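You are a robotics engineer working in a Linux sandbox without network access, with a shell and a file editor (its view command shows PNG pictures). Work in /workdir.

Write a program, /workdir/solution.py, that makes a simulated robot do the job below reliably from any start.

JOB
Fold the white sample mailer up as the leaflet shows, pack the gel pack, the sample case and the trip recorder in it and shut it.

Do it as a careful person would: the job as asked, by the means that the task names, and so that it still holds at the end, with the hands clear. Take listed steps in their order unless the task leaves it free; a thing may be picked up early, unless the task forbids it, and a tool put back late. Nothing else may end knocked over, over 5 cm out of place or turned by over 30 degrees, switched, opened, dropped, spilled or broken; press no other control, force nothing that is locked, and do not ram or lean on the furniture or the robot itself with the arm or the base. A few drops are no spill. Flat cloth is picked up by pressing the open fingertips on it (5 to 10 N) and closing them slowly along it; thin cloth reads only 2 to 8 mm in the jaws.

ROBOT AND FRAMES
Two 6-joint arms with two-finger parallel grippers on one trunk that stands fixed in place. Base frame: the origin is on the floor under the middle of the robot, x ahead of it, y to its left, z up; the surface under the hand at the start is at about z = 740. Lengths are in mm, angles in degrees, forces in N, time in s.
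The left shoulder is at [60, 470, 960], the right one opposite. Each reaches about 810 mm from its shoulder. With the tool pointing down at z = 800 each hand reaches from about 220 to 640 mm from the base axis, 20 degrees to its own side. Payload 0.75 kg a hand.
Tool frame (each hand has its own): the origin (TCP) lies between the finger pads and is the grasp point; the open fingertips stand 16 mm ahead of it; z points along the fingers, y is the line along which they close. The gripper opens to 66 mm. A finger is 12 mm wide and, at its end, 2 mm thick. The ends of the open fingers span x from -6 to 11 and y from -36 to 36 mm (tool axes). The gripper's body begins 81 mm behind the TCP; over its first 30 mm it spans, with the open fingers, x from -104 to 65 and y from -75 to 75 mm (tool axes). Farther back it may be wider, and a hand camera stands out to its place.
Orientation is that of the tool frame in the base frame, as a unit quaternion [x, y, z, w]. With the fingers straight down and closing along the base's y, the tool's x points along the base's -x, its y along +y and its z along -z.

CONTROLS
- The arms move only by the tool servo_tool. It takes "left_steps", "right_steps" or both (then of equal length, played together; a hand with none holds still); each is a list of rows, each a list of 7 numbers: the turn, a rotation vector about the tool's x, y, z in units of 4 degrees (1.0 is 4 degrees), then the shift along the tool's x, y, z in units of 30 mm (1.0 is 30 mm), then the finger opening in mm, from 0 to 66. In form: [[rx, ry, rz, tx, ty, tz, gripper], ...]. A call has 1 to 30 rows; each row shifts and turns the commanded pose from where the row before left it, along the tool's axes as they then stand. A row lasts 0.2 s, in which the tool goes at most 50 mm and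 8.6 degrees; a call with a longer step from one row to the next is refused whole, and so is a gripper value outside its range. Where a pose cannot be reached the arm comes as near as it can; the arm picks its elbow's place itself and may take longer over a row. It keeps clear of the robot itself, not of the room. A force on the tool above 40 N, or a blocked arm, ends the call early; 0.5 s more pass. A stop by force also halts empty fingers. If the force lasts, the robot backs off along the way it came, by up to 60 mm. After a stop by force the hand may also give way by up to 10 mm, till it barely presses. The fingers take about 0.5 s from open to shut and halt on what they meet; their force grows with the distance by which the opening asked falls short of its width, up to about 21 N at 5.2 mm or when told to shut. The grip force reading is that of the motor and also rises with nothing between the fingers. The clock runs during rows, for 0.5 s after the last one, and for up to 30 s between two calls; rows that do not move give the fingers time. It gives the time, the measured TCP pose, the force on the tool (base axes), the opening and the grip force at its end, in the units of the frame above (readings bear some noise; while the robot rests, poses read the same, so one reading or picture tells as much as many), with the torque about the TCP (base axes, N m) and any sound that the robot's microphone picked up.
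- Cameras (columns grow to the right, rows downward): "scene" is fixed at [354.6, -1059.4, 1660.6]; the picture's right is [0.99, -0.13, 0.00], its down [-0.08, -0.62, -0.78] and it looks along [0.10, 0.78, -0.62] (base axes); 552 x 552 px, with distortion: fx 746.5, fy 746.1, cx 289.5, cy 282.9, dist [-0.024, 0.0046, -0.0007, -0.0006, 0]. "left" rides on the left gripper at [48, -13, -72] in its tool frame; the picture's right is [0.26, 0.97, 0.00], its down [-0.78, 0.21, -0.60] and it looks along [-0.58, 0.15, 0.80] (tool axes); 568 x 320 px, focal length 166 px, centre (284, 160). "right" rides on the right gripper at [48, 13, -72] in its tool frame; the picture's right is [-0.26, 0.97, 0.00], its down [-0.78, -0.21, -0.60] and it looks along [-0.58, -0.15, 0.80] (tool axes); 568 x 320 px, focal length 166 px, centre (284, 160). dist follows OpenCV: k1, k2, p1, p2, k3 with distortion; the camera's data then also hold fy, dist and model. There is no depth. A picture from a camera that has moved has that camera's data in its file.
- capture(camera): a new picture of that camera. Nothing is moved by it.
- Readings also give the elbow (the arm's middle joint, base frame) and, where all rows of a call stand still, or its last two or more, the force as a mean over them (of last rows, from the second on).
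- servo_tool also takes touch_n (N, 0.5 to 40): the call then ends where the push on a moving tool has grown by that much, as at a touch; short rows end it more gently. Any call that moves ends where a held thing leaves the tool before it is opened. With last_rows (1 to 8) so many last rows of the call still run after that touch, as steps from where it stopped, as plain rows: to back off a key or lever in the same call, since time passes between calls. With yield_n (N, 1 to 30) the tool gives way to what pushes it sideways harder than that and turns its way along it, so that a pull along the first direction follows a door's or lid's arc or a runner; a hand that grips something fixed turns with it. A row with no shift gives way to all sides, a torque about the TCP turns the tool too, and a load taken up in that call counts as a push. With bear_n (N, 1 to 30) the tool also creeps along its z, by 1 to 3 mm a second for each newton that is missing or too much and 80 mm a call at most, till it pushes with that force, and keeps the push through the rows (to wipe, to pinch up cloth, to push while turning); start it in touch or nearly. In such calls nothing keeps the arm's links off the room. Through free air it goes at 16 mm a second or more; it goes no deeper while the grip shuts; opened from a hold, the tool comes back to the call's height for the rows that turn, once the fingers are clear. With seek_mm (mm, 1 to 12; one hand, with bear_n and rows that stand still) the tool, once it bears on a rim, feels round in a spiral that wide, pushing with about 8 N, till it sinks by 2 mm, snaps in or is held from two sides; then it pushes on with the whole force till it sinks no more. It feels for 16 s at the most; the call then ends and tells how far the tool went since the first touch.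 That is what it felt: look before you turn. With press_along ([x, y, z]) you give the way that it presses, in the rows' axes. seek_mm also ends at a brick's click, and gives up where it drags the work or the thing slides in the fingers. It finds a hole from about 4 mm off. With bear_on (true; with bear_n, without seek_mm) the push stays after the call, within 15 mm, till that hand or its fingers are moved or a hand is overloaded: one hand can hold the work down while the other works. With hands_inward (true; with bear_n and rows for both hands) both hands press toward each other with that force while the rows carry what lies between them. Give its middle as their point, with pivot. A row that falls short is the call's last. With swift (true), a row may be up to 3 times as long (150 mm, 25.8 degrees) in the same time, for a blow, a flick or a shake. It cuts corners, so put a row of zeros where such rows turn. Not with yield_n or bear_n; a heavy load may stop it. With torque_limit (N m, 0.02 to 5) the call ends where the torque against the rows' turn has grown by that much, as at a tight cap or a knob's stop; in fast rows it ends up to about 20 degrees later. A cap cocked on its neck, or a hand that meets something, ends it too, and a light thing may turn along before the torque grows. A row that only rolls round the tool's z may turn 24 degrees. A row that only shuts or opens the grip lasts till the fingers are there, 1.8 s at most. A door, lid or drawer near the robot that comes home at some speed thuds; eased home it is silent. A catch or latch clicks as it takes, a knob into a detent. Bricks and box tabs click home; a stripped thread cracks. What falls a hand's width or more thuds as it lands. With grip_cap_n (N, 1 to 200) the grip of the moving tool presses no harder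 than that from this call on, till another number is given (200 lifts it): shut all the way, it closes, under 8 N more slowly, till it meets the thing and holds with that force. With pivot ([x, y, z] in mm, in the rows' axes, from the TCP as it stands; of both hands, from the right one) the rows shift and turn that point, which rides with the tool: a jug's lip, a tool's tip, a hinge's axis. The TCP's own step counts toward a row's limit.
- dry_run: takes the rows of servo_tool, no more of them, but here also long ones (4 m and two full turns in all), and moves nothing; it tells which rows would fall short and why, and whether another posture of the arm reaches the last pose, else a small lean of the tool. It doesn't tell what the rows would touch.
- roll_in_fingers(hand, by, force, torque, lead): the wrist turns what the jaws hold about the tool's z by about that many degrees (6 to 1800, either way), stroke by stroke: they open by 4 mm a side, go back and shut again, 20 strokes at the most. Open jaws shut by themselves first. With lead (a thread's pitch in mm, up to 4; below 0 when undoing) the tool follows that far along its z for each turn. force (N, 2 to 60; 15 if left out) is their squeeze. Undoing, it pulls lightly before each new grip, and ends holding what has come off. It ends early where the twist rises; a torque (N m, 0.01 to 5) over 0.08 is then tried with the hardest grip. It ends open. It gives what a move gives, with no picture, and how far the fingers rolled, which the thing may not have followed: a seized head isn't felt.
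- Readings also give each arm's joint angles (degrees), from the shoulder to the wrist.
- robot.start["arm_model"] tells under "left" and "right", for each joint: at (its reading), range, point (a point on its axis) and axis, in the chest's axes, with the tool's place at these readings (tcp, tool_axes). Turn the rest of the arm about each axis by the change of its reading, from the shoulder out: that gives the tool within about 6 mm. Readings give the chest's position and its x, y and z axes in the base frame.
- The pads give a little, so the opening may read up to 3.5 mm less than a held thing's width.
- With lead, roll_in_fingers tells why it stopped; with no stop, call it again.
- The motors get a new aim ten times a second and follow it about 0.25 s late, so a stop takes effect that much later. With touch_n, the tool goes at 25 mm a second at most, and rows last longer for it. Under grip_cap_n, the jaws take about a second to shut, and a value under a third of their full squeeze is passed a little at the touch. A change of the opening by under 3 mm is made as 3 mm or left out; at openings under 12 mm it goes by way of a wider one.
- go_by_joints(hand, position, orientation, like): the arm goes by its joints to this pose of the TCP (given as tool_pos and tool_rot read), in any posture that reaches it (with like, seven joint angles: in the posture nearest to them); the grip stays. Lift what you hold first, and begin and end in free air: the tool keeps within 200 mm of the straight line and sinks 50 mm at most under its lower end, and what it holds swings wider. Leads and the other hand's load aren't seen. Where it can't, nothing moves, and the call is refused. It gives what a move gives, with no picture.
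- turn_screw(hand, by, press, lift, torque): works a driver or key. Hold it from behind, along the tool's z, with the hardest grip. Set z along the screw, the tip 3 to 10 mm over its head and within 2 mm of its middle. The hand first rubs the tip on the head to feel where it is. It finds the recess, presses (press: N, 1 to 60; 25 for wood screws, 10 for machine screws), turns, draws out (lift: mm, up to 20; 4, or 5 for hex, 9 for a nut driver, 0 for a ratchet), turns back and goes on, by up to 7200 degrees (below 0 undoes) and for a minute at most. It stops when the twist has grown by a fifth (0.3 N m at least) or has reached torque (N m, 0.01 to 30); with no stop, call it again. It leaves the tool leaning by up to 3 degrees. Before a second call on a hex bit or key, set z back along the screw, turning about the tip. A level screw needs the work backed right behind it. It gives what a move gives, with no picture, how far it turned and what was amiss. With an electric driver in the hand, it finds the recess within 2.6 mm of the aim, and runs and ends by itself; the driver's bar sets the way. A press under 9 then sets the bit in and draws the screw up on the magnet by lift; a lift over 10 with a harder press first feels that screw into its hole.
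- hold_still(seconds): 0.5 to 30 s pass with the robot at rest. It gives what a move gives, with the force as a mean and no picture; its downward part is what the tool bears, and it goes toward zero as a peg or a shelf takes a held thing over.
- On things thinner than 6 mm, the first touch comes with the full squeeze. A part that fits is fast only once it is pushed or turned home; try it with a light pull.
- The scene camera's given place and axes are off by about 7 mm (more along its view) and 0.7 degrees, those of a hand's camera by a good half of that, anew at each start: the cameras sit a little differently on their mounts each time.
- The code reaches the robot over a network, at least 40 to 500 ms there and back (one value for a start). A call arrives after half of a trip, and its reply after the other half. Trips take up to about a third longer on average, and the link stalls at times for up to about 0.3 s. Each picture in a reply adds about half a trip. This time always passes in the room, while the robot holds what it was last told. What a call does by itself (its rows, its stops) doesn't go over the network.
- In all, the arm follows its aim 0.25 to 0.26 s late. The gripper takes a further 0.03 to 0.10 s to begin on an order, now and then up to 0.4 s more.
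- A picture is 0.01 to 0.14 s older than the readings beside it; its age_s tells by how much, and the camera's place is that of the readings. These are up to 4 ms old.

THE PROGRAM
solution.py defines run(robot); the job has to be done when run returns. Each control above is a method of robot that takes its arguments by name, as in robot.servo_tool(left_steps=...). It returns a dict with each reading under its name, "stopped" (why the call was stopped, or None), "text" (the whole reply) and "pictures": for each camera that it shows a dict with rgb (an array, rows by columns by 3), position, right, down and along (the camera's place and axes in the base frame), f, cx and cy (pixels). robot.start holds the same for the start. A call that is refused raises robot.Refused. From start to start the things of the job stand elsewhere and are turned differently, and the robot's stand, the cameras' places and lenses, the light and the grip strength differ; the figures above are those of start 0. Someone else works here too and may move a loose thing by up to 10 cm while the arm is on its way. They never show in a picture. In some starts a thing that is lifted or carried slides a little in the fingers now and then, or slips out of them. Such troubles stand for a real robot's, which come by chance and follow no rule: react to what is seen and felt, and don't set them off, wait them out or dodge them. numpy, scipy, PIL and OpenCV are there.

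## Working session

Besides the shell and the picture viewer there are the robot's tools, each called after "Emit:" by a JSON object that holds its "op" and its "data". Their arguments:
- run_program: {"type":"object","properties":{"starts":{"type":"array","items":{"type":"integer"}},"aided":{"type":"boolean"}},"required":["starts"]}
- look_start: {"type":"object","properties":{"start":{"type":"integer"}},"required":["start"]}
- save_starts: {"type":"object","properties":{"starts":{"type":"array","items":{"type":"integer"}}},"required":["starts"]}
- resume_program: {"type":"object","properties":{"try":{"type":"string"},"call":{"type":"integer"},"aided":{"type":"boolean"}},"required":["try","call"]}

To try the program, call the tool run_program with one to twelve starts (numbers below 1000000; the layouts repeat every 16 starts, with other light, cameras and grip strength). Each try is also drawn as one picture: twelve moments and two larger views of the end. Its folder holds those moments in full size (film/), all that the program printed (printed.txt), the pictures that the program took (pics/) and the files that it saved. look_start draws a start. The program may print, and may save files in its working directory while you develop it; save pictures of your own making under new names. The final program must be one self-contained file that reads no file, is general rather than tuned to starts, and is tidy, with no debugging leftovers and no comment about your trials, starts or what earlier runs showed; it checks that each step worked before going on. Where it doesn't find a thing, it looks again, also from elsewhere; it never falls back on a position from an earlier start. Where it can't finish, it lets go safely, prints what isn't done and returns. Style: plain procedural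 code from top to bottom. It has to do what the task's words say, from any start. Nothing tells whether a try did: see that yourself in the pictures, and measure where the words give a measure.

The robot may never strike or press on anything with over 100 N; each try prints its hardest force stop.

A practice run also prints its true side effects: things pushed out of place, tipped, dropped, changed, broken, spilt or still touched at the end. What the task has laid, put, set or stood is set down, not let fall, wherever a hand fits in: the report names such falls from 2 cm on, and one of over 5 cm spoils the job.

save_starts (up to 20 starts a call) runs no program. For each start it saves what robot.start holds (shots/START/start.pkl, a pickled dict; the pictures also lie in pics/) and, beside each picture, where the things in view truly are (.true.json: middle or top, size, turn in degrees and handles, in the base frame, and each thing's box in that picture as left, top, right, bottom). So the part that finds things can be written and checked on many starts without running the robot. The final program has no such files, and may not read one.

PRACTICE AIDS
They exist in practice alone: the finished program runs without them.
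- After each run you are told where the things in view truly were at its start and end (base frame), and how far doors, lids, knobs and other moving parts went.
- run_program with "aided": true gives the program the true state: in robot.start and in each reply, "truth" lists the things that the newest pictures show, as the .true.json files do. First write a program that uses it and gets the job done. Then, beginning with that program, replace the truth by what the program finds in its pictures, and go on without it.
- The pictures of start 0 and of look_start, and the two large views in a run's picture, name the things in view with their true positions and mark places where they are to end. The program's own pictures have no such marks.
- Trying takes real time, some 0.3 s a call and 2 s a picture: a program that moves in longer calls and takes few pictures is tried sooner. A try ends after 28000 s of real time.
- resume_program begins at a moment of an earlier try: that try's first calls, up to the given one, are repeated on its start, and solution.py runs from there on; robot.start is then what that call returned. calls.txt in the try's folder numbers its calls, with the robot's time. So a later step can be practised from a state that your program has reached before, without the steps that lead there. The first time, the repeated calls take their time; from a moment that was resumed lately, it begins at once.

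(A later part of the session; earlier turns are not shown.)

Emit:
{"op": "run_program", "data": {"starts": [0,1,2,3,4,5,6,7], "aided": true}}

```text
start 0: the program ran to its end; ended at 1325 s after 495 calls; force stops 0; side effects: none; picture: runs/061_start0/film.png
truly, at the start (base frame, mm): white sample mailer middle [473.0, -107.0, 741.0], turned 6.0 degrees; gel pack middle [532.0, 362.0, 751.0], turned 54.0 degrees; white sample mailer inside top [473.0, -106.0, 743.0], turned 6.0 degrees; sample case middle [680.0, -339.0, 752.0], turned 163.0 degrees; trip recorder middle [451.0, -367.0, 749.0], turned -35.0 degrees; white sample mailer inner wall middle [487.0, -234.0, 741.0], turned to 0.0 degrees (shut 90.0, open 0.0); white sample mailer wall top middle [484.0, -210.0, 741.0], turned to -0.0 degrees (shut 90.0, open 0.0); white sample mailer left lid wing middle [355.0, 35.0, 741.0], turned to 0.0 degrees (shut 90.0, open 0.0); white sample mailer front wall middle [482.0, -185.0, 741.0], turned to -0.0 degrees (shut 90.0, open 0.0); white sample mailer lid flap middle [450.0, 111.0, 741.0], turned to 0.0 degrees (shut 90.0, open 0.0); white sample mailer left front ear middle [370.0, -199.0, 741.0], turned to -0.0 degrees (shut 90.0, open 0.0); white sample mailer lid middle [457.0, 43.0, 741.0], turned to -0.0 degrees (shut 90.0, open 0.0); white sample mailer left back ear middle [353.0, -42.0, 741.0], turned to 0.0 degrees (shut 90.0, open 0.0); white sample mailer back wall middle [465.0, -30.0, 741.0], turned to -0.0 degrees (shut 90.0, open 0.0); white sample mailer right front ear middle [594.0, -175.0, 741.0], turned to -0.0 degrees (shut 90.0, open 0.0); white sample mailer left side middle [361.0, -119.0, 741.0], turned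 to 0.0 degrees (shut 90.0, open 0.0)
truly, at the end (base frame, mm): white sample mailer middle [427.0, -57.0, 741.0], turned -2.0 degrees; gel pack middle [378.0, -48.0, 754.0], turned -2.0 degrees; white sample mailer inside top [427.0, -55.0, 743.0], turned -2.0 degrees; sample case middle [480.0, -53.0, 755.0], turned -2.0 degrees; trip recorder middle [430.0, -45.0, 752.0], turned 178.0 degrees; white sample mailer wall top middle [425.0, -110.0, 785.0], turned to 89.0 degrees (shut 90.0, open 0.0); white sample mailer front wall middle [425.0, -114.0, 763.0], turned to 89.3 degrees (shut 90.0, open 0.0); white sample mailer inner wall middle [425.0, -107.0, 763.0], turned to 90.0 degrees (shut 90.0, open 0.0); white sample mailer left side middle [336.0, -53.0, 763.0], turned to 89.8 degrees (shut 90.0, open 0.0); white sample mailer lid middle [428.0, -50.0, 782.0], turned to 95.6 degrees (shut 90.0, open 0.0); white sample mailer right lid wing middle [513.0, -55.0, 766.0], turned to 94.4 degrees (shut 90.0, open 0.0); white sample mailer right side middle [519.0, -61.0, 763.0], turned to 89.8 degrees (shut 90.0, open 0.0); white sample mailer left back ear middle [362.0, -1.0, 763.0], turned to 89.3 degrees (shut 90.0, open 0.0); white sample mailer back wall middle [430.0, 1.0, 763.0], turned to 87.3 degrees (shut 90.0, open 0.0); white sample mailer right back ear middle [497.0, -6.0, 763.0], turned to 89.3 degrees (shut 90.0, open 0.0)
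truly, parts that move: white sample mailer inner wall turns from 90 (shut) to 0 (open) degrees: 0 at the start, 0 to 110.1 on the way, 90 at the end; white sample mailer wall top turns from 90 (shut) to 0 (open) degrees: -0 at the start, -0 to 98 on the way, 89 at the end; white sample mailer left lid wing turns from 90 (shut) to 0 (open) degrees: 0 at the start, 0 to 165.8 on the way, 97 at the end; white sample mailer front wall turns from 90 (shut) to 0 (open) degrees: -0 at the start, -0.1 to 91.4 on the way, 89.3 at the end; white sample mailer lid flap turns from 90 (shut) to 0 (open) degrees: 0 at the start, 0 to 103.4 on the way, 83.9 at the end; white sample mailer left front ear turns from 90 (shut) to 0 (open) degrees: -0 at the start, -25.9 to 146.7 on the way, 89.5 at the end; white sample mailer lid turns from 90 (shut) to 0 (open) degrees: -0 at the start, -0.2 to 95.6 on the way, 95.6 at the end; white sample mailer left back ear turns from 90 (shut) to 0 (open) degrees: 0 at the start, -25.9 to 146.2 on the way, 89.3 at the end
364 HEARD 'click, click' squeeze_inner_wall<roll_front
cal:19 clear:76 laid:94 sides:154 ears:214 wings:275 flap:314 front:335 down:349 rolled:377 open:402 gel:423 case:444 packed:464 shut:495

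start 1: the program ran to its end; ended at 1365 s after 534 calls; force stops 0; side effects: none; picture: runs/061_start1/film.png
truly, at the start (base frame, mm): white sample mailer middle [312.0, -12.0, 741.0], turned -83.0 degrees; gel pack middle [385.0, 304.0, 751.0], turned 100.0 degrees; white sample mailer inside top [313.0, -11.0, 743.0], turned -83.0 degrees; sample case middle [434.0, -217.0, 752.0], turned 81.0 degrees; trip recorder middle [324.0, -229.0, 749.0], turned -121.0 degrees; white sample mailer right side middle [326.0, -124.0, 741.0], turned to 0.0 degrees (shut 90.0, open 0.0); white sample mailer right front ear middle [246.0, -134.0, 741.0], turned to -0.0 degrees (shut 90.0, open 0.0); white sample mailer right back ear middle [403.0, -114.0, 741.0], turned to 0.0 degrees (shut 90.0, open 0.0); white sample mailer front wall middle [234.0, -21.0, 741.0], turned to -0.0 degrees (shut 90.0, open 0.0); white sample mailer left side middle [298.0, 101.0, 741.0], turned to 0.0 degrees (shut 90.0, open 0.0); white sample mailer back wall middle [389.0, -2.0, 741.0], turned to -0.0 degrees (shut 90.0, open 0.0); white sample mailer right lid wing middle [477.0, -94.0, 741.0], turned to 0.0 degrees (shut 90.0, open 0.0); white sample mailer left front ear middle [218.0, 91.0, 741.0], turned to -0.0 degrees (shut 90.0, open 0.0); white sample mailer wall top middle [209.0, -24.0, 741.0], turned to -0.0 degrees (shut 90.0, open 0.0); white sample mailer inner wall middle [185.0, -27.0, 741.0], turned to -0.0 degrees (shut 90.0, open 0.0); white sample mailer left back ear middle [375.0, 110.0, 741.0], turned to 0.0 degrees (shut 90.0, open 0.0)
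truly, at the end (base frame, mm): white sample mailer middle [425.0, -46.0, 741.0], turned -1.0 degrees; gel pack middle [375.0, -39.0, 754.0], turned 1.0 degrees; white sample mailer inside top [425.0, -44.0, 743.0], turned -1.0 degrees; sample case middle [481.0, -41.0, 755.0], turned -2.0 degrees; trip recorder middle [425.0, -35.0, 752.0], turned 179.0 degrees; white sample mailer wall top middle [424.0, -99.0, 785.0], turned to 89.5 degrees (shut 90.0, open 0.0); white sample mailer front wall middle [424.0, -102.0, 763.0], turned to 89.4 degrees (shut 90.0, open 0.0); white sample mailer inner wall middle [424.0, -96.0, 763.0], turned to 90.4 degrees (shut 90.0, open 0.0); white sample mailer lid flap middle [424.0, -91.0, 761.0], turned to 82.4 degrees (shut 90.0, open 0.0); white sample mailer lid middle [425.0, -39.0, 781.0], turned to 96.1 degrees (shut 90.0, open 0.0); white sample mailer left side middle [333.0, -44.0, 763.0], turned to 89.8 degrees (shut 90.0, open 0.0); white sample mailer left lid wing middle [339.0, -39.0, 766.0], turned to 93.7 degrees (shut 90.0, open 0.0); white sample mailer left back ear middle [358.0, 9.0, 763.0], turned to 89.3 degrees (shut 90.0, open 0.0); white sample mailer back wall middle [426.0, 12.0, 763.0], turned to 87.3 degrees (shut 90.0, open 0.0); white sample mailer right lid wing middle [510.0, -42.0, 766.0], turned to 94.9 degrees (shut 90.0, open 0.0); white sample mailer right side middle [516.0, -47.0, 763.0], turned to 89.8 degrees (shut 90.0, open 0.0)
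truly, parts that move: white sample mailer right side turns from 90 (shut) to 0 (open) degrees: 0 at the start, 0 to 145.6 on the way, 89.8 at the end; white sample mailer right front ear turns from 90 (shut) to 0 (open) degrees: -0 at the start, -26.6 to 146.4 on the way, 89.5 at the end; white sample mailer right back ear turns from 90 (shut) to 0 (open) degrees: 0 at the start, -26.6 to 146 on the way, 89.3 at the end; white sample mailer front wall turns from 90 (shut) to 0 (open) degrees: -0 at the start, -0.1 to 92.1 on the way, 89.4 at the end; white sample mailer left side turns from 90 (shut) to 0 (open) degrees: 0 at the start, 0 to 146.8 on the way, 89.8 at the end; white sample mailer back wall turns from 90 (shut) to 0 (open) degrees: -0 at the start, -1.5 to 90.6 on the way, 87.3 at the end; white sample mailer right lid wing turns from 90 (shut) to 0 (open) degrees: 0 at the start, 0 to 162.3 on the way, 94.9 at the end; white sample mailer left front ear turns from 90 (shut) to 0 (open) degrees: -0 at the start, -28.7 to 146.8 on the way, 89.5 at the end
340 STOP stopped in row 2 (right hand): the held thing left the tool; the commanded pose is now the squeeze_inner_wall<roll_front
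357 HEARD 'click, click' press_down<press_tabs_home<roll_front
EXC Trouble('the lid does not stay shut') [('steps', 1859), ('<lambda>', 1855), ('shut', 1534)]
cal:19 clear:70 laid:88 sides:145 ears:205 wings:272 flap:304 front:325 down:339 rolled:360 open:385 gel:407 case:436 packed:456

start 2: the program ran to its end; ended at 1252 s after 490 calls; force stops 0; side effects: none; picture: runs/061_start2/film.png
truly, at the start (base frame, mm): white sample mailer middle [400.0, -4.0, 741.0], turned 147.0 degrees; gel pack middle [484.0, 297.0, 751.0], turned -129.0 degrees; white sample mailer inside top [399.0, -5.0, 743.0], turned 147.0 degrees; sample case middle [455.0, -279.0, 752.0], turned 175.0 degrees; trip recorder middle [326.0, -295.0, 749.0], turned 158.0 degrees; white sample mailer right front ear middle [349.0, 125.0, 741.0], turned to -0.0 degrees (shut 90.0, open 0.0); white sample mailer right side middle [305.0, 58.0, 741.0], turned to 0.0 degrees (shut 90.0, open 0.0); white sample mailer front wall middle [442.0, 62.0, 741.0], turned to -0.0 degrees (shut 90.0, open 0.0); white sample mailer wall top middle [456.0, 83.0, 741.0], turned to -0.0 degrees (shut 90.0, open 0.0); white sample mailer inner wall middle [469.0, 103.0, 741.0], turned to 0.0 degrees (shut 90.0, open 0.0); white sample mailer left lid wing middle [402.0, -188.0, 741.0], turned to 0.0 degrees (shut 90.0, open 0.0); white sample mailer right back ear middle [263.0, -7.0, 741.0], turned to 0.0 degrees (shut 90.0, open 0.0); white sample mailer lid middle [317.0, -130.0, 741.0], turned to -0.0 degrees (shut 90.0, open 0.0); white sample mailer lid flap middle [280.0, -188.0, 741.0], turned to 0.0 degrees (shut 90.0, open 0.0); white sample mailer left back ear middle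 [452.0, -130.0, 741.0], turned to 0.0 degrees (shut 90.0, open 0.0); white sample mailer back wall middle [357.0, -69.0, 741.0], turned to -0.0 degrees (shut 90.0, open 0.0)
truly, at the end (base frame, mm): white sample mailer middle [430.0, -48.0, 741.0], turned -1.0 degrees; gel pack middle [372.0, -39.0, 754.0], turned 177.0 degrees; white sample mailer inside top [430.0, -46.0, 743.0], turned -1.0 degrees; sample case middle [490.0, -42.0, 755.0], turned -1.0 degrees; trip recorder middle [430.0, -39.0, 752.0], turned -1.0 degrees; white sample mailer wall top middle [429.0, -101.0, 785.0], turned to 87.6 degrees (shut 90.0, open 0.0); white sample mailer front wall middle [429.0, -104.0, 763.0], turned to 89.3 degrees (shut 90.0, open 0.0); white sample mailer inner wall middle [429.0, -97.0, 764.0], turned to 91.4 degrees (shut 90.0, open 0.0); white sample mailer left side middle [338.0, -46.0, 763.0], turned to 89.8 degrees (shut 90.0, open 0.0); white sample mailer left lid wing middle [344.0, -41.0, 766.0], turned to 92.4 degrees (shut 90.0, open 0.0); white sample mailer lid middle [430.0, -41.0, 782.0], turned to 95.9 degrees (shut 90.0, open 0.0); white sample mailer left back ear middle [364.0, 7.0, 763.0], turned to 89.3 degrees (shut 90.0, open 0.0); white sample mailer right lid wing middle [516.0, -43.0, 766.0], turned to 94.9 degrees (shut 90.0, open 0.0); white sample mailer right side middle [522.0, -49.0, 763.0], turned to 89.8 degrees (shut 90.0, open 0.0); white sample mailer back wall middle [431.0, 10.0, 763.0], turned to 87.3 degrees (shut 90.0, open 0.0); white sample mailer right back ear middle [498.0, 5.0, 763.0], turned to 89.3 degrees (shut 90.0, open 0.0)
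truly, parts that move: white sample mailer right front ear turns from 90 (shut) to 0 (open) degrees: -0 at the start, -27.9 to 146.9 on the way, 89.5 at the end; white sample mailer right side turns from 90 (shut) to 0 (open) degrees: 0 at the start, 0 to 146.5 on the way, 89.8 at the end; white sample mailer front wall turns from 90 (shut) to 0 (open) degrees: -0 at the start, -0.1 to 91.9 on the way, 89.3 at the end; white sample mailer wall top turns from 90 (shut) to 0 (open) degrees: -0 at the start, -0.2 to 98.2 on the way, 87.6 at the end; white sample mailer inner wall turns from 90 (shut) to 0 (open) degrees: 0 at the start, 0 to 110.9 on the way, 91.4 at the end; white sample mailer left lid wing turns from 90 (shut) to 0 (open) degrees: 0 at the start, 0 to 159 on the way, 92.4 at the end; white sample mailer right back ear turns from 90 (shut) to 0 (open) degrees: 0 at the start, -27.9 to 145.9 on the way, 89.3 at the end; white sample mailer lid turns from 90 (shut) to 0 (open) degrees: -0 at the start, -0.2 to 95.9 on the way, 95.9 at the end
363 HEARD 'click, click' squeeze_inner_wall<roll_front
cal:19 clear:76 laid:118 sides:163 ears:223 wings:283 flap:321 front:342 down:356 rolled:376 open:401 gel:422 case:443 packed:463 shut:490

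start 3: the program ran to its end; ended at 1225 s after 484 calls; force stops 0; side effects: none; picture: runs/061_start3/film.png
truly, at the start (base frame, mm): white sample mailer middle [391.0, -35.0, 741.0], turned -17.0 degrees; gel pack middle [458.0, 293.0, 751.0], turned -65.0 degrees; white sample mailer inside top [391.0, -33.0, 743.0], turned -17.0 degrees; sample case middle [498.0, -301.0, 752.0], turned 46.0 degrees; trip recorder middle [362.0, -284.0, 749.0], turned -139.0 degrees; white sample mailer left back ear middle [305.0, 72.0, 741.0], turned to 0.0 degrees (shut 90.0, open 0.0); white sample mailer inner wall middle [354.0, -157.0, 741.0], turned to 0.0 degrees (shut 90.0, open 0.0); white sample mailer left lid wing middle [337.0, 142.0, 741.0], turned to 0.0 degrees (shut 90.0, open 0.0); white sample mailer wall top middle [361.0, -134.0, 741.0], turned to -0.0 degrees (shut 90.0, open 0.0); white sample mailer back wall middle [413.0, 40.0, 741.0], turned to -0.0 degrees (shut 90.0, open 0.0); white sample mailer front wall middle [368.0, -110.0, 741.0], turned to -0.0 degrees (shut 90.0, open 0.0); white sample mailer lid middle [434.0, 110.0, 741.0], turned to -0.0 degrees (shut 90.0, open 0.0); white sample mailer left side middle [282.0, -2.0, 741.0], turned to 0.0 degrees (shut 90.0, open 0.0); white sample mailer right front ear middle [476.0, -144.0, 741.0], turned to -0.0 degrees (shut 90.0, open 0.0); white sample mailer lid flap middle [454.0, 176.0, 741.0], turned to 0.0 degrees (shut 90.0, open 0.0); white sample mailer left front ear middle [259.0, -79.0, 741.0], turned to -0.0 degrees (shut 90.0, open 0.0)
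truly, at the end (base frame, mm): white sample mailer middle [420.0, -48.0, 741.0], turned -7.0 degrees; gel pack middle [366.0, -31.0, 754.0], turned 170.0 degrees; white sample mailer inside top [421.0, -46.0, 743.0], turned -7.0 degrees; sample case middle [474.0, -52.0, 755.0], turned -8.0 degrees; trip recorder middle [421.0, -39.0, 752.0], turned 172.0 degrees; white sample mailer lid flap middle [434.0, 54.0, 882.0], turned to 52.4 degrees (shut 90.0, open 0.0); white sample mailer lid middle [433.0, 53.0, 819.0], turned to 37.6 degrees (shut 90.0, open 0.0); white sample mailer left lid wing middle [347.0, 49.0, 825.0], turned to 96.9 degrees (shut 90.0, open 0.0); white sample mailer right lid wing middle [516.0, 28.0, 825.0], turned to 96.0 degrees (shut 90.0, open 0.0); white sample mailer left back ear middle [361.0, 15.0, 763.0], turned to 86.0 degrees (shut 90.0, open 0.0); white sample mailer back wall middle [430.0, 25.0, 755.0], turned to 39.2 degrees (shut 90.0, open 0.0); white sample mailer right back ear middle [494.0, -2.0, 763.0], turned to 86.1 degrees (shut 90.0, open 0.0); white sample mailer left side middle [329.0, -36.0, 763.0], turned to 89.1 degrees (shut 90.0, open 0.0); white sample mailer wall top middle [414.0, -101.0, 785.0], turned to 88.9 degrees (shut 90.0, open 0.0); white sample mailer inner wall middle [414.0, -97.0, 764.0], turned to 90.2 degrees (shut 90.0, open 0.0); white sample mailer right side middle [512.0, -60.0, 763.0], turned to 89.1 degrees (shut 90.0, open 0.0)
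truly, parts that move: white sample mailer left back ear turns from 90 (shut) to 0 (open) degrees: 0 at the start, -32.6 to 146.2 on the way, 86 at the end; white sample mailer inner wall turns from 90 (shut) to 0 (open) degrees: 0 at the start, 0 to 111 on the way, 90.2 at the end; white sample mailer left lid wing turns from 90 (shut) to 0 (open) degrees: 0 at the start, 0 to 165.7 on the way, 96.9 at the end; white sample mailer wall top turns from 90 (shut) to 0 (open) degrees: -0 at the start, -0.3 to 98.3 on the way, 88.9 at the end; white sample mailer back wall turns from 90 (shut) to 0 (open) degrees: -0 at the start, -1.6 to 90.8 on the way, 39.2 at the end; white sample mailer front wall turns from 90 (shut) to 0 (open) degrees: -0 at the start, -0.1 to 91.9 on the way, 89.3 at the end; white sample mailer lid turns from 90 (shut) to 0 (open) degrees: -0 at the start, -0.2 to 84.9 on the way, 37.6 at the end; white sample mailer left side turns from 90 (shut) to 0 (open) degrees: 0 at the start, 0 to 147.6 on the way, 89.1 at the end
351 HEARD 'click, click' squeeze_inner_wall<roll_front
EXC Trouble('the mailer is not to be seen') [('steps', 1859), ('<lambda>', 1855), ('shut', 1524), ('survey', 1842), ('survey', 933)]
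cal:19 clear:74 laid:100 sides:146 ears:206 wings:267 flap:305 front:326 down:340 rolled:364 open:389 gel:410 case:431 packed:451

start 4: the program ran to its end; ended at 1291 s after 511 calls; force stops 0; side effects: none; picture: runs/061_start4/film.png
truly, at the start (base frame, mm): white sample mailer middle [412.0, 45.0, 741.0], turned -176.0 degrees; gel pack middle [509.0, 309.0, 751.0], turned -161.0 degrees; white sample mailer inside top [413.0, 44.0, 743.0], turned -176.0 degrees; sample case middle [687.0, -293.0, 752.0], turned 123.0 degrees; trip recorder middle [435.0, -330.0, 749.0], turned 149.0 degrees; white sample mailer inner wall middle [404.0, 173.0, 741.0], turned to 0.0 degrees (shut 90.0, open 0.0); white sample mailer wall top middle [406.0, 148.0, 741.0], turned to -0.0 degrees (shut 90.0, open 0.0); white sample mailer front wall middle [407.0, 124.0, 741.0], turned to -0.0 degrees (shut 90.0, open 0.0); white sample mailer right front ear middle [295.0, 118.0, 741.0], turned to -0.0 degrees (shut 90.0, open 0.0); white sample mailer left front ear middle [520.0, 133.0, 741.0], turned to -0.0 degrees (shut 90.0, open 0.0); white sample mailer right side middle [300.0, 38.0, 741.0], turned to 0.0 degrees (shut 90.0, open 0.0); white sample mailer left side middle [525.0, 53.0, 741.0], turned to 0.0 degrees (shut 90.0, open 0.0); white sample mailer back wall middle [418.0, -33.0, 741.0], turned to -0.0 degrees (shut 90.0, open 0.0); white sample mailer right lid wing middle [320.0, -115.0, 741.0], turned to 0.0 degrees (shut 90.0, open 0.0); white sample mailer right back ear middle [305.0, -39.0, 741.0], turned to 0.0 degrees (shut 90.0, open 0.0); white sample mailer lid flap middle [427.0, -174.0, 741.0], turned to 0.0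 degrees (shut 90.0, open 0.0)
truly, at the end (base frame, mm): white sample mailer middle [428.0, -96.0, 741.0], turned -2.0 degrees; gel pack middle [367.0, -86.0, 754.0], turned -1.0 degrees; white sample mailer inside top [428.0, -94.0, 743.0], turned -2.0 degrees; sample case middle [486.0, -92.0, 755.0], turned -4.0 degrees; trip recorder middle [428.0, -90.0, 752.0], turned -2.0 degrees; white sample mailer wall top middle [426.0, -150.0, 785.0], turned to 89.0 degrees (shut 90.0, open 0.0); white sample mailer left front ear middle [361.0, -147.0, 763.0], turned to 89.5 degrees (shut 90.0, open 0.0); white sample mailer front wall middle [426.0, -153.0, 763.0], turned to 89.3 degrees (shut 90.0, open 0.0); white sample mailer inner wall middle [426.0, -146.0, 764.0], turned to 90.0 degrees (shut 90.0, open 0.0); white sample mailer left side middle [336.0, -93.0, 763.0], turned to 89.1 degrees (shut 90.0, open 0.0); white sample mailer lid flap middle [430.0, -32.0, 887.0], turned to 56.7 degrees (shut 90.0, open 0.0); white sample mailer left lid wing middle [345.0, -27.0, 828.0], turned to 94.9 degrees (shut 90.0, open 0.0); white sample mailer left back ear middle [363.0, -39.0, 763.0], turned to 86.1 degrees (shut 90.0, open 0.0); white sample mailer right side middle [520.0, -99.0, 763.0], turned to 89.1 degrees (shut 90.0, open 0.0); white sample mailer lid middle [431.0, -15.0, 827.0], turned to 41.2 degrees (shut 90.0, open 0.0); white sample mailer back wall middle [431.0, -26.0, 758.0], turned to 51.2 degrees (shut 90.0, open 0.0)
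truly, parts that move: white sample mailer inner wall turns from 90 (shut) to 0 (open) degrees: 0 at the start, 0 to 111.2 on the way, 90 at the end; white sample mailer wall top turns from 90 (shut) to 0 (open) degrees: -0 at the start, -0.1 to 98.6 on the way, 89 at the end; white sample mailer front wall turns from 90 (shut) to 0 (open) degrees: -0 at the start, -0.1 to 91.6 on the way, 89.3 at the end; white sample mailer right front ear turns from 90 (shut) to 0 (open) degrees: -0 at the start, -28.7 to 146.5 on the way, 89.5 at the end; white sample mailer left front ear turns from 90 (shut) to 0 (open) degrees: -0 at the start, -31.3 to 146.7 on the way, 89.5 at the end; white sample mailer right side turns from 90 (shut) to 0 (open) degrees: 0 at the start, -0.1 to 146.8 on the way, 89.1 at the end; white sample mailer left side turns from 90 (shut) to 0 (open) degrees: 0 at the start, 0 to 147.3 on the way, 89.1 at the end; white sample mailer back wall turns from 90 (shut) to 0 (open) degrees: -0 at the start, -1.7 to 90.8 on the way, 51.2 at the end
376 HEARD 'click, click' squeeze_inner_wall<roll_front
cal:19 clear:75 laid:109 sides:169 ears:229 wings:296 flap:334 front:355 down:369 rolled:389 open:414 gel:435 case:456 packed:482 shut:511

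start 5: the program ran to its end; ended at 1416 s after 560 calls; force stops 0; side effects: mailer front is still touched; mailer lid is still touched; picture: runs/061_start5/film.png
truly, at the start (base frame, mm): white sample mailer middle [461.0, -30.0, 741.0], turned -9.0 degrees; gel pack middle [395.0, 380.0, 751.0], turned -162.0 degrees; white sample mailer inside top [461.0, -28.0, 743.0], turned -9.0 degrees; sample case middle [540.0, -251.0, 752.0], turned 103.0 degrees; trip recorder middle [274.0, -225.0, 749.0], turned -16.0 degrees; white sample mailer left lid wing middle [383.0, 138.0, 741.0], turned to 0.0 degrees (shut 90.0, open 0.0); white sample mailer left back ear middle [361.0, 64.0, 741.0], turned to 0.0 degrees (shut 90.0, open 0.0); white sample mailer lid middle [484.0, 120.0, 741.0], turned to -0.0 degrees (shut 90.0, open 0.0); white sample mailer lid flap middle [495.0, 187.0, 741.0], turned to 0.0 degrees (shut 90.0, open 0.0); white sample mailer back wall middle [473.0, 47.0, 741.0], turned to -0.0 degrees (shut 90.0, open 0.0); white sample mailer left side middle [349.0, -12.0, 741.0], turned to 0.0 degrees (shut 90.0, open 0.0); white sample mailer right lid wing middle [586.0, 106.0, 741.0], turned to 0.0 degrees (shut 90.0, open 0.0); white sample mailer left front ear middle [337.0, -92.0, 741.0], turned to -0.0 degrees (shut 90.0, open 0.0); white sample mailer right back ear middle [584.0, 29.0, 741.0], turned to 0.0 degrees (shut 90.0, open 0.0); white sample mailer inner wall middle [441.0, -156.0, 741.0], turned to 0.0 degrees (shut 90.0, open 0.0); white sample mailer wall top middle [445.0, -132.0, 741.0], turned to -0.0 degrees (shut 90.0, open 0.0)
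truly, at the end (base frame, mm): white sample mailer middle [434.0, -113.0, 742.0], turned -4.0 degrees; gel pack middle [383.0, -100.0, 754.0], turned -3.0 degrees; white sample mailer inside top [434.0, -112.0, 743.0], turned -4.0 degrees; sample case middle [496.0, -114.0, 755.0], turned -8.0 degrees; trip recorder middle [434.0, -102.0, 752.0], turned 177.0 degrees; white sample mailer wall top middle [431.0, -167.0, 785.0], turned to 89.4 degrees (shut 90.0, open 0.0); white sample mailer front wall middle [431.0, -170.0, 763.0], turned to 89.3 degrees (shut 90.0, open 0.0); white sample mailer inner wall middle [431.0, -163.0, 763.0], turned to 89.7 degrees (shut 90.0, open 0.0); white sample mailer back wall middle [438.0, -52.0, 763.0], turned to 77.1 degrees (shut 90.0, open 0.0); white sample mailer right back ear middle [505.0, -64.0, 763.0], turned to 88.5 degrees (shut 90.0, open 0.0); white sample mailer lid middle [437.0, -75.0, 827.0], turned to 45.7 degrees (shut 90.0, open 0.0); white sample mailer right lid wing middle [521.0, -95.0, 821.0], turned to 95.2 degrees (shut 90.0, open 0.0); white sample mailer lid flap middle [434.0, -120.0, 869.0], turned to 59.9 degrees (shut 90.0, open 0.0); white sample mailer right side middle [526.0, -119.0, 763.0], turned to 89.2 degrees (shut 90.0, open 0.0); white sample mailer left back ear middle [370.0, -56.0, 763.0], turned to 88.5 degrees (shut 90.0, open 0.0); white sample mailer left side middle [343.0, -108.0, 763.0], turned to 89.2 degrees (shut 90.0, open 0.0)
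truly, parts that move: white sample mailer left lid wing turns from 90 (shut) to 0 (open) degrees: 0 at the start, 0 to 163 on the way, 95.9 at the end; white sample mailer left back ear turns from 90 (shut) to 0 (open) degrees: 0 at the start, -27.9 to 146.4 on the way, 88.5 at the end; white sample mailer lid turns from 90 (shut) to 0 (open) degrees: -0 at the start, -0.1 to 75.4 on the way, 45.7 at the end; white sample mailer lid flap turns from 90 (shut) to 0 (open) degrees: 0 at the start, 0 to 103.7 on the way, 59.9 at the end; white sample mailer back wall turns from 90 (shut) to 0 (open) degrees: -0 at the start, -1.4 to 90.8 on the way, 77.1 at the end; white sample mailer left side turns from 90 (shut) to 0 (open) degrees: 0 at the start, 0 to 146.5 on the way, 89.2 at the end; white sample mailer right lid wing turns from 90 (shut) to 0 (open) degrees: 0 at the start, 0 to 161.7 on the way, 95.2 at the end; white sample mailer left front ear turns from 90 (shut) to 0 (open) degrees: -0 at the start, -27.9 to 146.4 on the way, 89.5 at the end
394 HEARD 'click, click' squeeze_inner_wall<roll_front
EXC Trouble('the left hand does not reach [462. -78. 773.]') [('steps', 1859), ('<lambda>', 1855), ('shut', 1525), ('lower_lid', 1483), ('push_lid', 1444), ('work', 1044), ('plan_for', 377)]
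cal:19 clear:80 laid:114 sides:180 ears:240 wings:313 flap:351 front:372 down:386 rolled:406 open:431 gel:452 case:473 packed:495

start 6: the program ran to its end; ended at 1277 s after 465 calls; force stops 0; side effects: mailer left side is still touched; picture: runs/061_start6/film.png
truly, at the start (base frame, mm): white sample mailer middle [419.0, 45.0, 741.0], turned -156.0 degrees; gel pack middle [404.0, 300.0, 751.0], turned 131.0 degrees; white sample mailer inside top [419.0, 44.0, 743.0], turned -156.0 degrees; sample case middle [384.0, -262.0, 752.0], turned -138.0 degrees; trip recorder middle [487.0, -329.0, 749.0], turned -108.0 degrees; white sample mailer inner wall middle [368.0, 162.0, 741.0], turned to 0.0 degrees (shut 90.0, open 0.0); white sample mailer wall top middle [378.0, 140.0, 741.0], turned to -0.0 degrees (shut 90.0, open 0.0); white sample mailer front wall middle [388.0, 117.0, 741.0], turned to -0.0 degrees (shut 90.0, open 0.0); white sample mailer right front ear middle [283.0, 74.0, 741.0], turned to -0.0 degrees (shut 90.0, open 0.0); white sample mailer right back ear middle [346.0, -71.0, 741.0], turned to 0.0 degrees (shut 90.0, open 0.0); white sample mailer right lid wing middle [386.0, -137.0, 741.0], turned to 0.0 degrees (shut 90.0, open 0.0); white sample mailer right side middle [315.0, 0.0, 741.0], turned to 0.0 degrees (shut 90.0, open 0.0); white sample mailer left front ear middle [490.0, 164.0, 741.0], turned to -0.0 degrees (shut 90.0, open 0.0); white sample mailer lid middle [479.0, -93.0, 741.0], turned to -0.0 degrees (shut 90.0, open 0.0); white sample mailer back wall middle [450.0, -27.0, 741.0], turned to -0.0 degrees (shut 90.0, open 0.0); white sample mailer lid flap middle [506.0, -156.0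, 741.0], turned to 0.0 degrees (shut 90.0, open 0.0)
truly, at the end (base frame, mm): white sample mailer middle [418.0, -88.0, 741.0], turned -3.0 degrees; gel pack middle [368.0, -76.0, 754.0], turned -3.0 degrees; white sample mailer inside top [418.0, -86.0, 743.0], turned -3.0 degrees; sample case middle [478.0, -84.0, 755.0], turned -3.0 degrees; trip recorder middle [419.0, -78.0, 752.0], turned 177.0 degrees; white sample mailer left back ear middle [353.0, -30.0, 763.0], turned to 86.4 degrees (shut 90.0, open 0.0); white sample mailer left side middle [326.0, -83.0, 763.0], turned to 89.0 degrees (shut 90.0, open 0.0); white sample mailer left lid wing middle [336.0, -12.0, 828.0], turned to 95.0 degrees (shut 90.0, open 0.0); white sample mailer back wall middle [422.0, -17.0, 758.0], turned to 48.6 degrees (shut 90.0, open 0.0); white sample mailer lid middle [422.0, -2.0, 825.0], turned to 40.3 degrees (shut 90.0, open 0.0); white sample mailer wall top middle [415.0, -141.0, 785.0], turned to 86.3 degrees (shut 90.0, open 0.0); white sample mailer inner wall middle [415.0, -138.0, 764.0], turned to 92.7 degrees (shut 90.0, open 0.0); white sample mailer front wall middle [414.0, -145.0, 763.0], turned to 89.3 degrees (shut 90.0, open 0.0); white sample mailer lid flap middle [422.0, -15.0, 886.0], turned to 57.5 degrees (shut 90.0, open 0.0); white sample mailer right back ear middle [488.0, -37.0, 763.0], turned to 86.1 degrees (shut 90.0, open 0.0); white sample mailer right side middle [509.0, -93.0, 763.0], turned to 89.0 degrees (shut 90.0, open 0.0)
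truly, parts that move: white sample mailer inner wall turns from 90 (shut) to 0 (open) degrees: 0 at the start, 0 to 110 on the way, 92.7 at the end; white sample mailer wall top turns from 90 (shut) to 0 (open) degrees: -0 at the start, -0.1 to 98.3 on the way, 86.3 at the end; white sample mailer front wall turns from 90 (shut) to 0 (open) degrees: -0 at the start, -0.1 to 91.5 on the way, 89.3 at the end; white sample mailer right front ear turns from 90 (shut) to 0 (open) degrees: -0 at the start, -28 to 145.5 on the way, 89.5 at the end; white sample mailer right back ear turns from 90 (shut) to 0 (open) degrees: 0 at the start, -28 to 146.1 on the way, 86.1 at the end; white sample mailer right lid wing turns from 90 (shut) to 0 (open) degrees: 0 at the start, 0 to 164.8 on the way, 97.1 at the end; white sample mailer right side turns from 90 (shut) to 0 (open) degrees: 0 at the start, -0.1 to 146.6 on the way, 89 at the end; white sample mailer left front ear turns from 90 (shut) to 0 (open) degrees: -0 at the start, -32 to 146.6 on the way, 89.5 at the end
334 HEARD 'click, click' squeeze_inner_wall<roll_front
EXC Trouble('the left hand does not reach [612. -43. 816.]') [('steps', 1859), ('<lambda>', 1855), ('shut', 1525), ('lower_lid', 1481), ('get_behind_lid', 1434), ('travel', 396)]
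cal:19 clear:70 laid:96 sides:140 ears:200 wings:254 flap:292 front:313 down:327 rolled:347 open:372 gel:393 case:414 packed:434

start 7: the program ran to its end; ended at 1157 s after 403 calls; force stops 2, the hardest at 40 N; side effects: mailer lid is still touched; picture: runs/061_start7/film.png
truly, at the start (base frame, mm): white sample mailer middle [462.0, -33.0, 741.0], turned 80.0 degrees; gel pack middle [458.0, 300.0, 751.0], turned -63.0 degrees; white sample mailer inside top [461.0, -32.0, 743.0], turned 80.0 degrees; sample case middle [432.0, -278.0, 752.0], turned -121.0 degrees; trip recorder middle [518.0, -373.0, 749.0], turned -42.0 degrees; white sample mailer right lid wing middle [328.0, 94.0, 741.0], turned to 0.0 degrees (shut 90.0, open 0.0); white sample mailer right back ear middle [405.0, 92.0, 741.0], turned to 0.0 degrees (shut 90.0, open 0.0); white sample mailer lid middle [313.0, -7.0, 741.0], turned to -0.0 degrees (shut 90.0, open 0.0); white sample mailer back wall middle [385.0, -19.0, 741.0], turned to -0.0 degrees (shut 90.0, open 0.0); white sample mailer lid flap middle [246.0, 5.0, 741.0], turned to -0.0 degrees (shut 90.0, open 0.0); white sample mailer right side middle [482.0, 79.0, 741.0], turned to 0.0 degrees (shut 90.0, open 0.0); white sample mailer left front ear middle [522.0, -158.0, 741.0], turned to -0.0 degrees (shut 90.0, open 0.0); white sample mailer left side middle [443.0, -144.0, 741.0], turned to 0.0 degrees (shut 90.0, open 0.0); white sample mailer left lid wing middle [294.0, -108.0, 741.0], turned to 0.0 degrees (shut 90.0, open 0.0); white sample mailer left back ear middle [367.0, -131.0, 741.0], turned to 0.0 degrees (shut 90.0, open 0.0); white sample mailer right front ear middle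 [561.0, 65.0, 741.0], turned to -0.0 degrees (shut 90.0, open 0.0)
truly, at the end (base frame, mm): white sample mailer middle [421.0, -45.0, 741.0], turned -1.0 degrees; gel pack middle [474.0, 446.0, 751.0], turned 1.0 degrees; sample case middle [380.0, -441.0, 752.0], turned 178.0 degrees; trip recorder middle [479.0, -441.0, 749.0], turned 0.0 degrees; white sample mailer lid middle [423.0, 106.0, 741.0], turned to -0.0 degrees (shut 90.0, open 0.0); white sample mailer back wall middle [422.0, 33.0, 741.0], turned to 0.0 degrees (shut 90.0, open 0.0); white sample mailer left lid wing middle [337.0, 109.0, 757.0], turned to 95.3 degrees (shut 90.0, open 0.0); white sample mailer lid flap middle [423.0, 167.0, 755.0], turned to 53.6 degrees (shut 90.0, open 0.0); white sample mailer right lid wing middle [508.0, 107.0, 757.0], turned to 95.9 degrees (shut 90.0, open 0.0); white sample mailer left back ear middle [346.0, 12.0, 770.0], turned to 82.2 degrees (shut 90.0, open 0.0); white sample mailer right back ear middle [498.0, 10.0, 770.0], turned to 82.2 degrees (shut 90.0, open 0.0); white sample mailer wall top middle [421.0, -119.0, 781.0], turned to 90.7 degrees (shut 90.0, open 0.0); white sample mailer inner wall middle [421.0, -97.0, 792.0], turned to 1.3 degrees (shut 90.0, open 0.0); white sample mailer left front ear middle [347.0, -92.0, 771.0], turned to 102.4 degrees (shut 90.0, open 0.0); white sample mailer front wall middle [421.0, -112.0, 761.0], turned to 62.8 degrees (shut 90.0, open 0.0); white sample mailer left side middle [322.0, -44.0, 762.0], turned to 70.1 degrees (shut 90.0, open 0.0)
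truly, parts that move: white sample mailer right lid wing turns from 90 (shut) to 0 (open) degrees: 0 at the start, -0.1 to 162.8 on the way, 95.9 at the end; white sample mailer right back ear turns from 90 (shut) to 0 (open) degrees: 0 at the start, -33.3 to 146.1 on the way, 82.2 at the end; white sample mailer lid turns from 90 (shut) to 0 (open) degrees: -0 at the start, -0.1 to 0.9 on the way, -0 at the end; white sample mailer back wall turns from 90 (shut) to 0 (open) degrees: -0 at the start, -1.2 to 4.3 on the way, 0 at the end; white sample mailer lid flap turns from 90 (shut) to 0 (open) degrees: -0 at the start, -0 to 94.7 on the way, 53.6 at the end; white sample mailer right side turns from 90 (shut) to 0 (open) degrees: 0 at the start, 0 to 147.8 on the way, 68.5 at the end; white sample mailer left front ear turns from 90 (shut) to 0 (open) degrees: -0 at the start, -29.2 to 170.5 on the way, 102.4 at the end; white sample mailer left side turns from 90 (shut) to 0 (open) degrees: 0 at the start, -0.1 to 146.9 on the way, 70.1 at the end
77 STOP stopped in row 18 (left hand): the force on the tool passed its limit at 40 N (the reading slide_stroke<lay_blank<fold_sides
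299 STOP stopped in row 3 (right hand): the force on the tool passed its limit at 40 N (the reading break_crease<fold_panel<fold_wings_and_flap
377 STOP stopped in row 5 (right hand): the held thing left the tool; the commanded pose is now the squeeze_inner_wall<roll_front
379 STOP stopped in row 1 (right hand): the held thing left the tool; the commanded pose is now the squeeze_inner_wall<roll_front
384 STOP stopped in row 4 (right hand): the held thing left the tool; the commanded pose is now the squeeze_inner_wall<roll_front
EXC Trouble('the front wall does not stay rolled') [('steps', 1859), ('<lambda>', 1854), ('roll_front', 1373)]
cal:19 clear:71 laid:105 sides:157 ears:218 wings:279 flap:334 front:362 down:376
```

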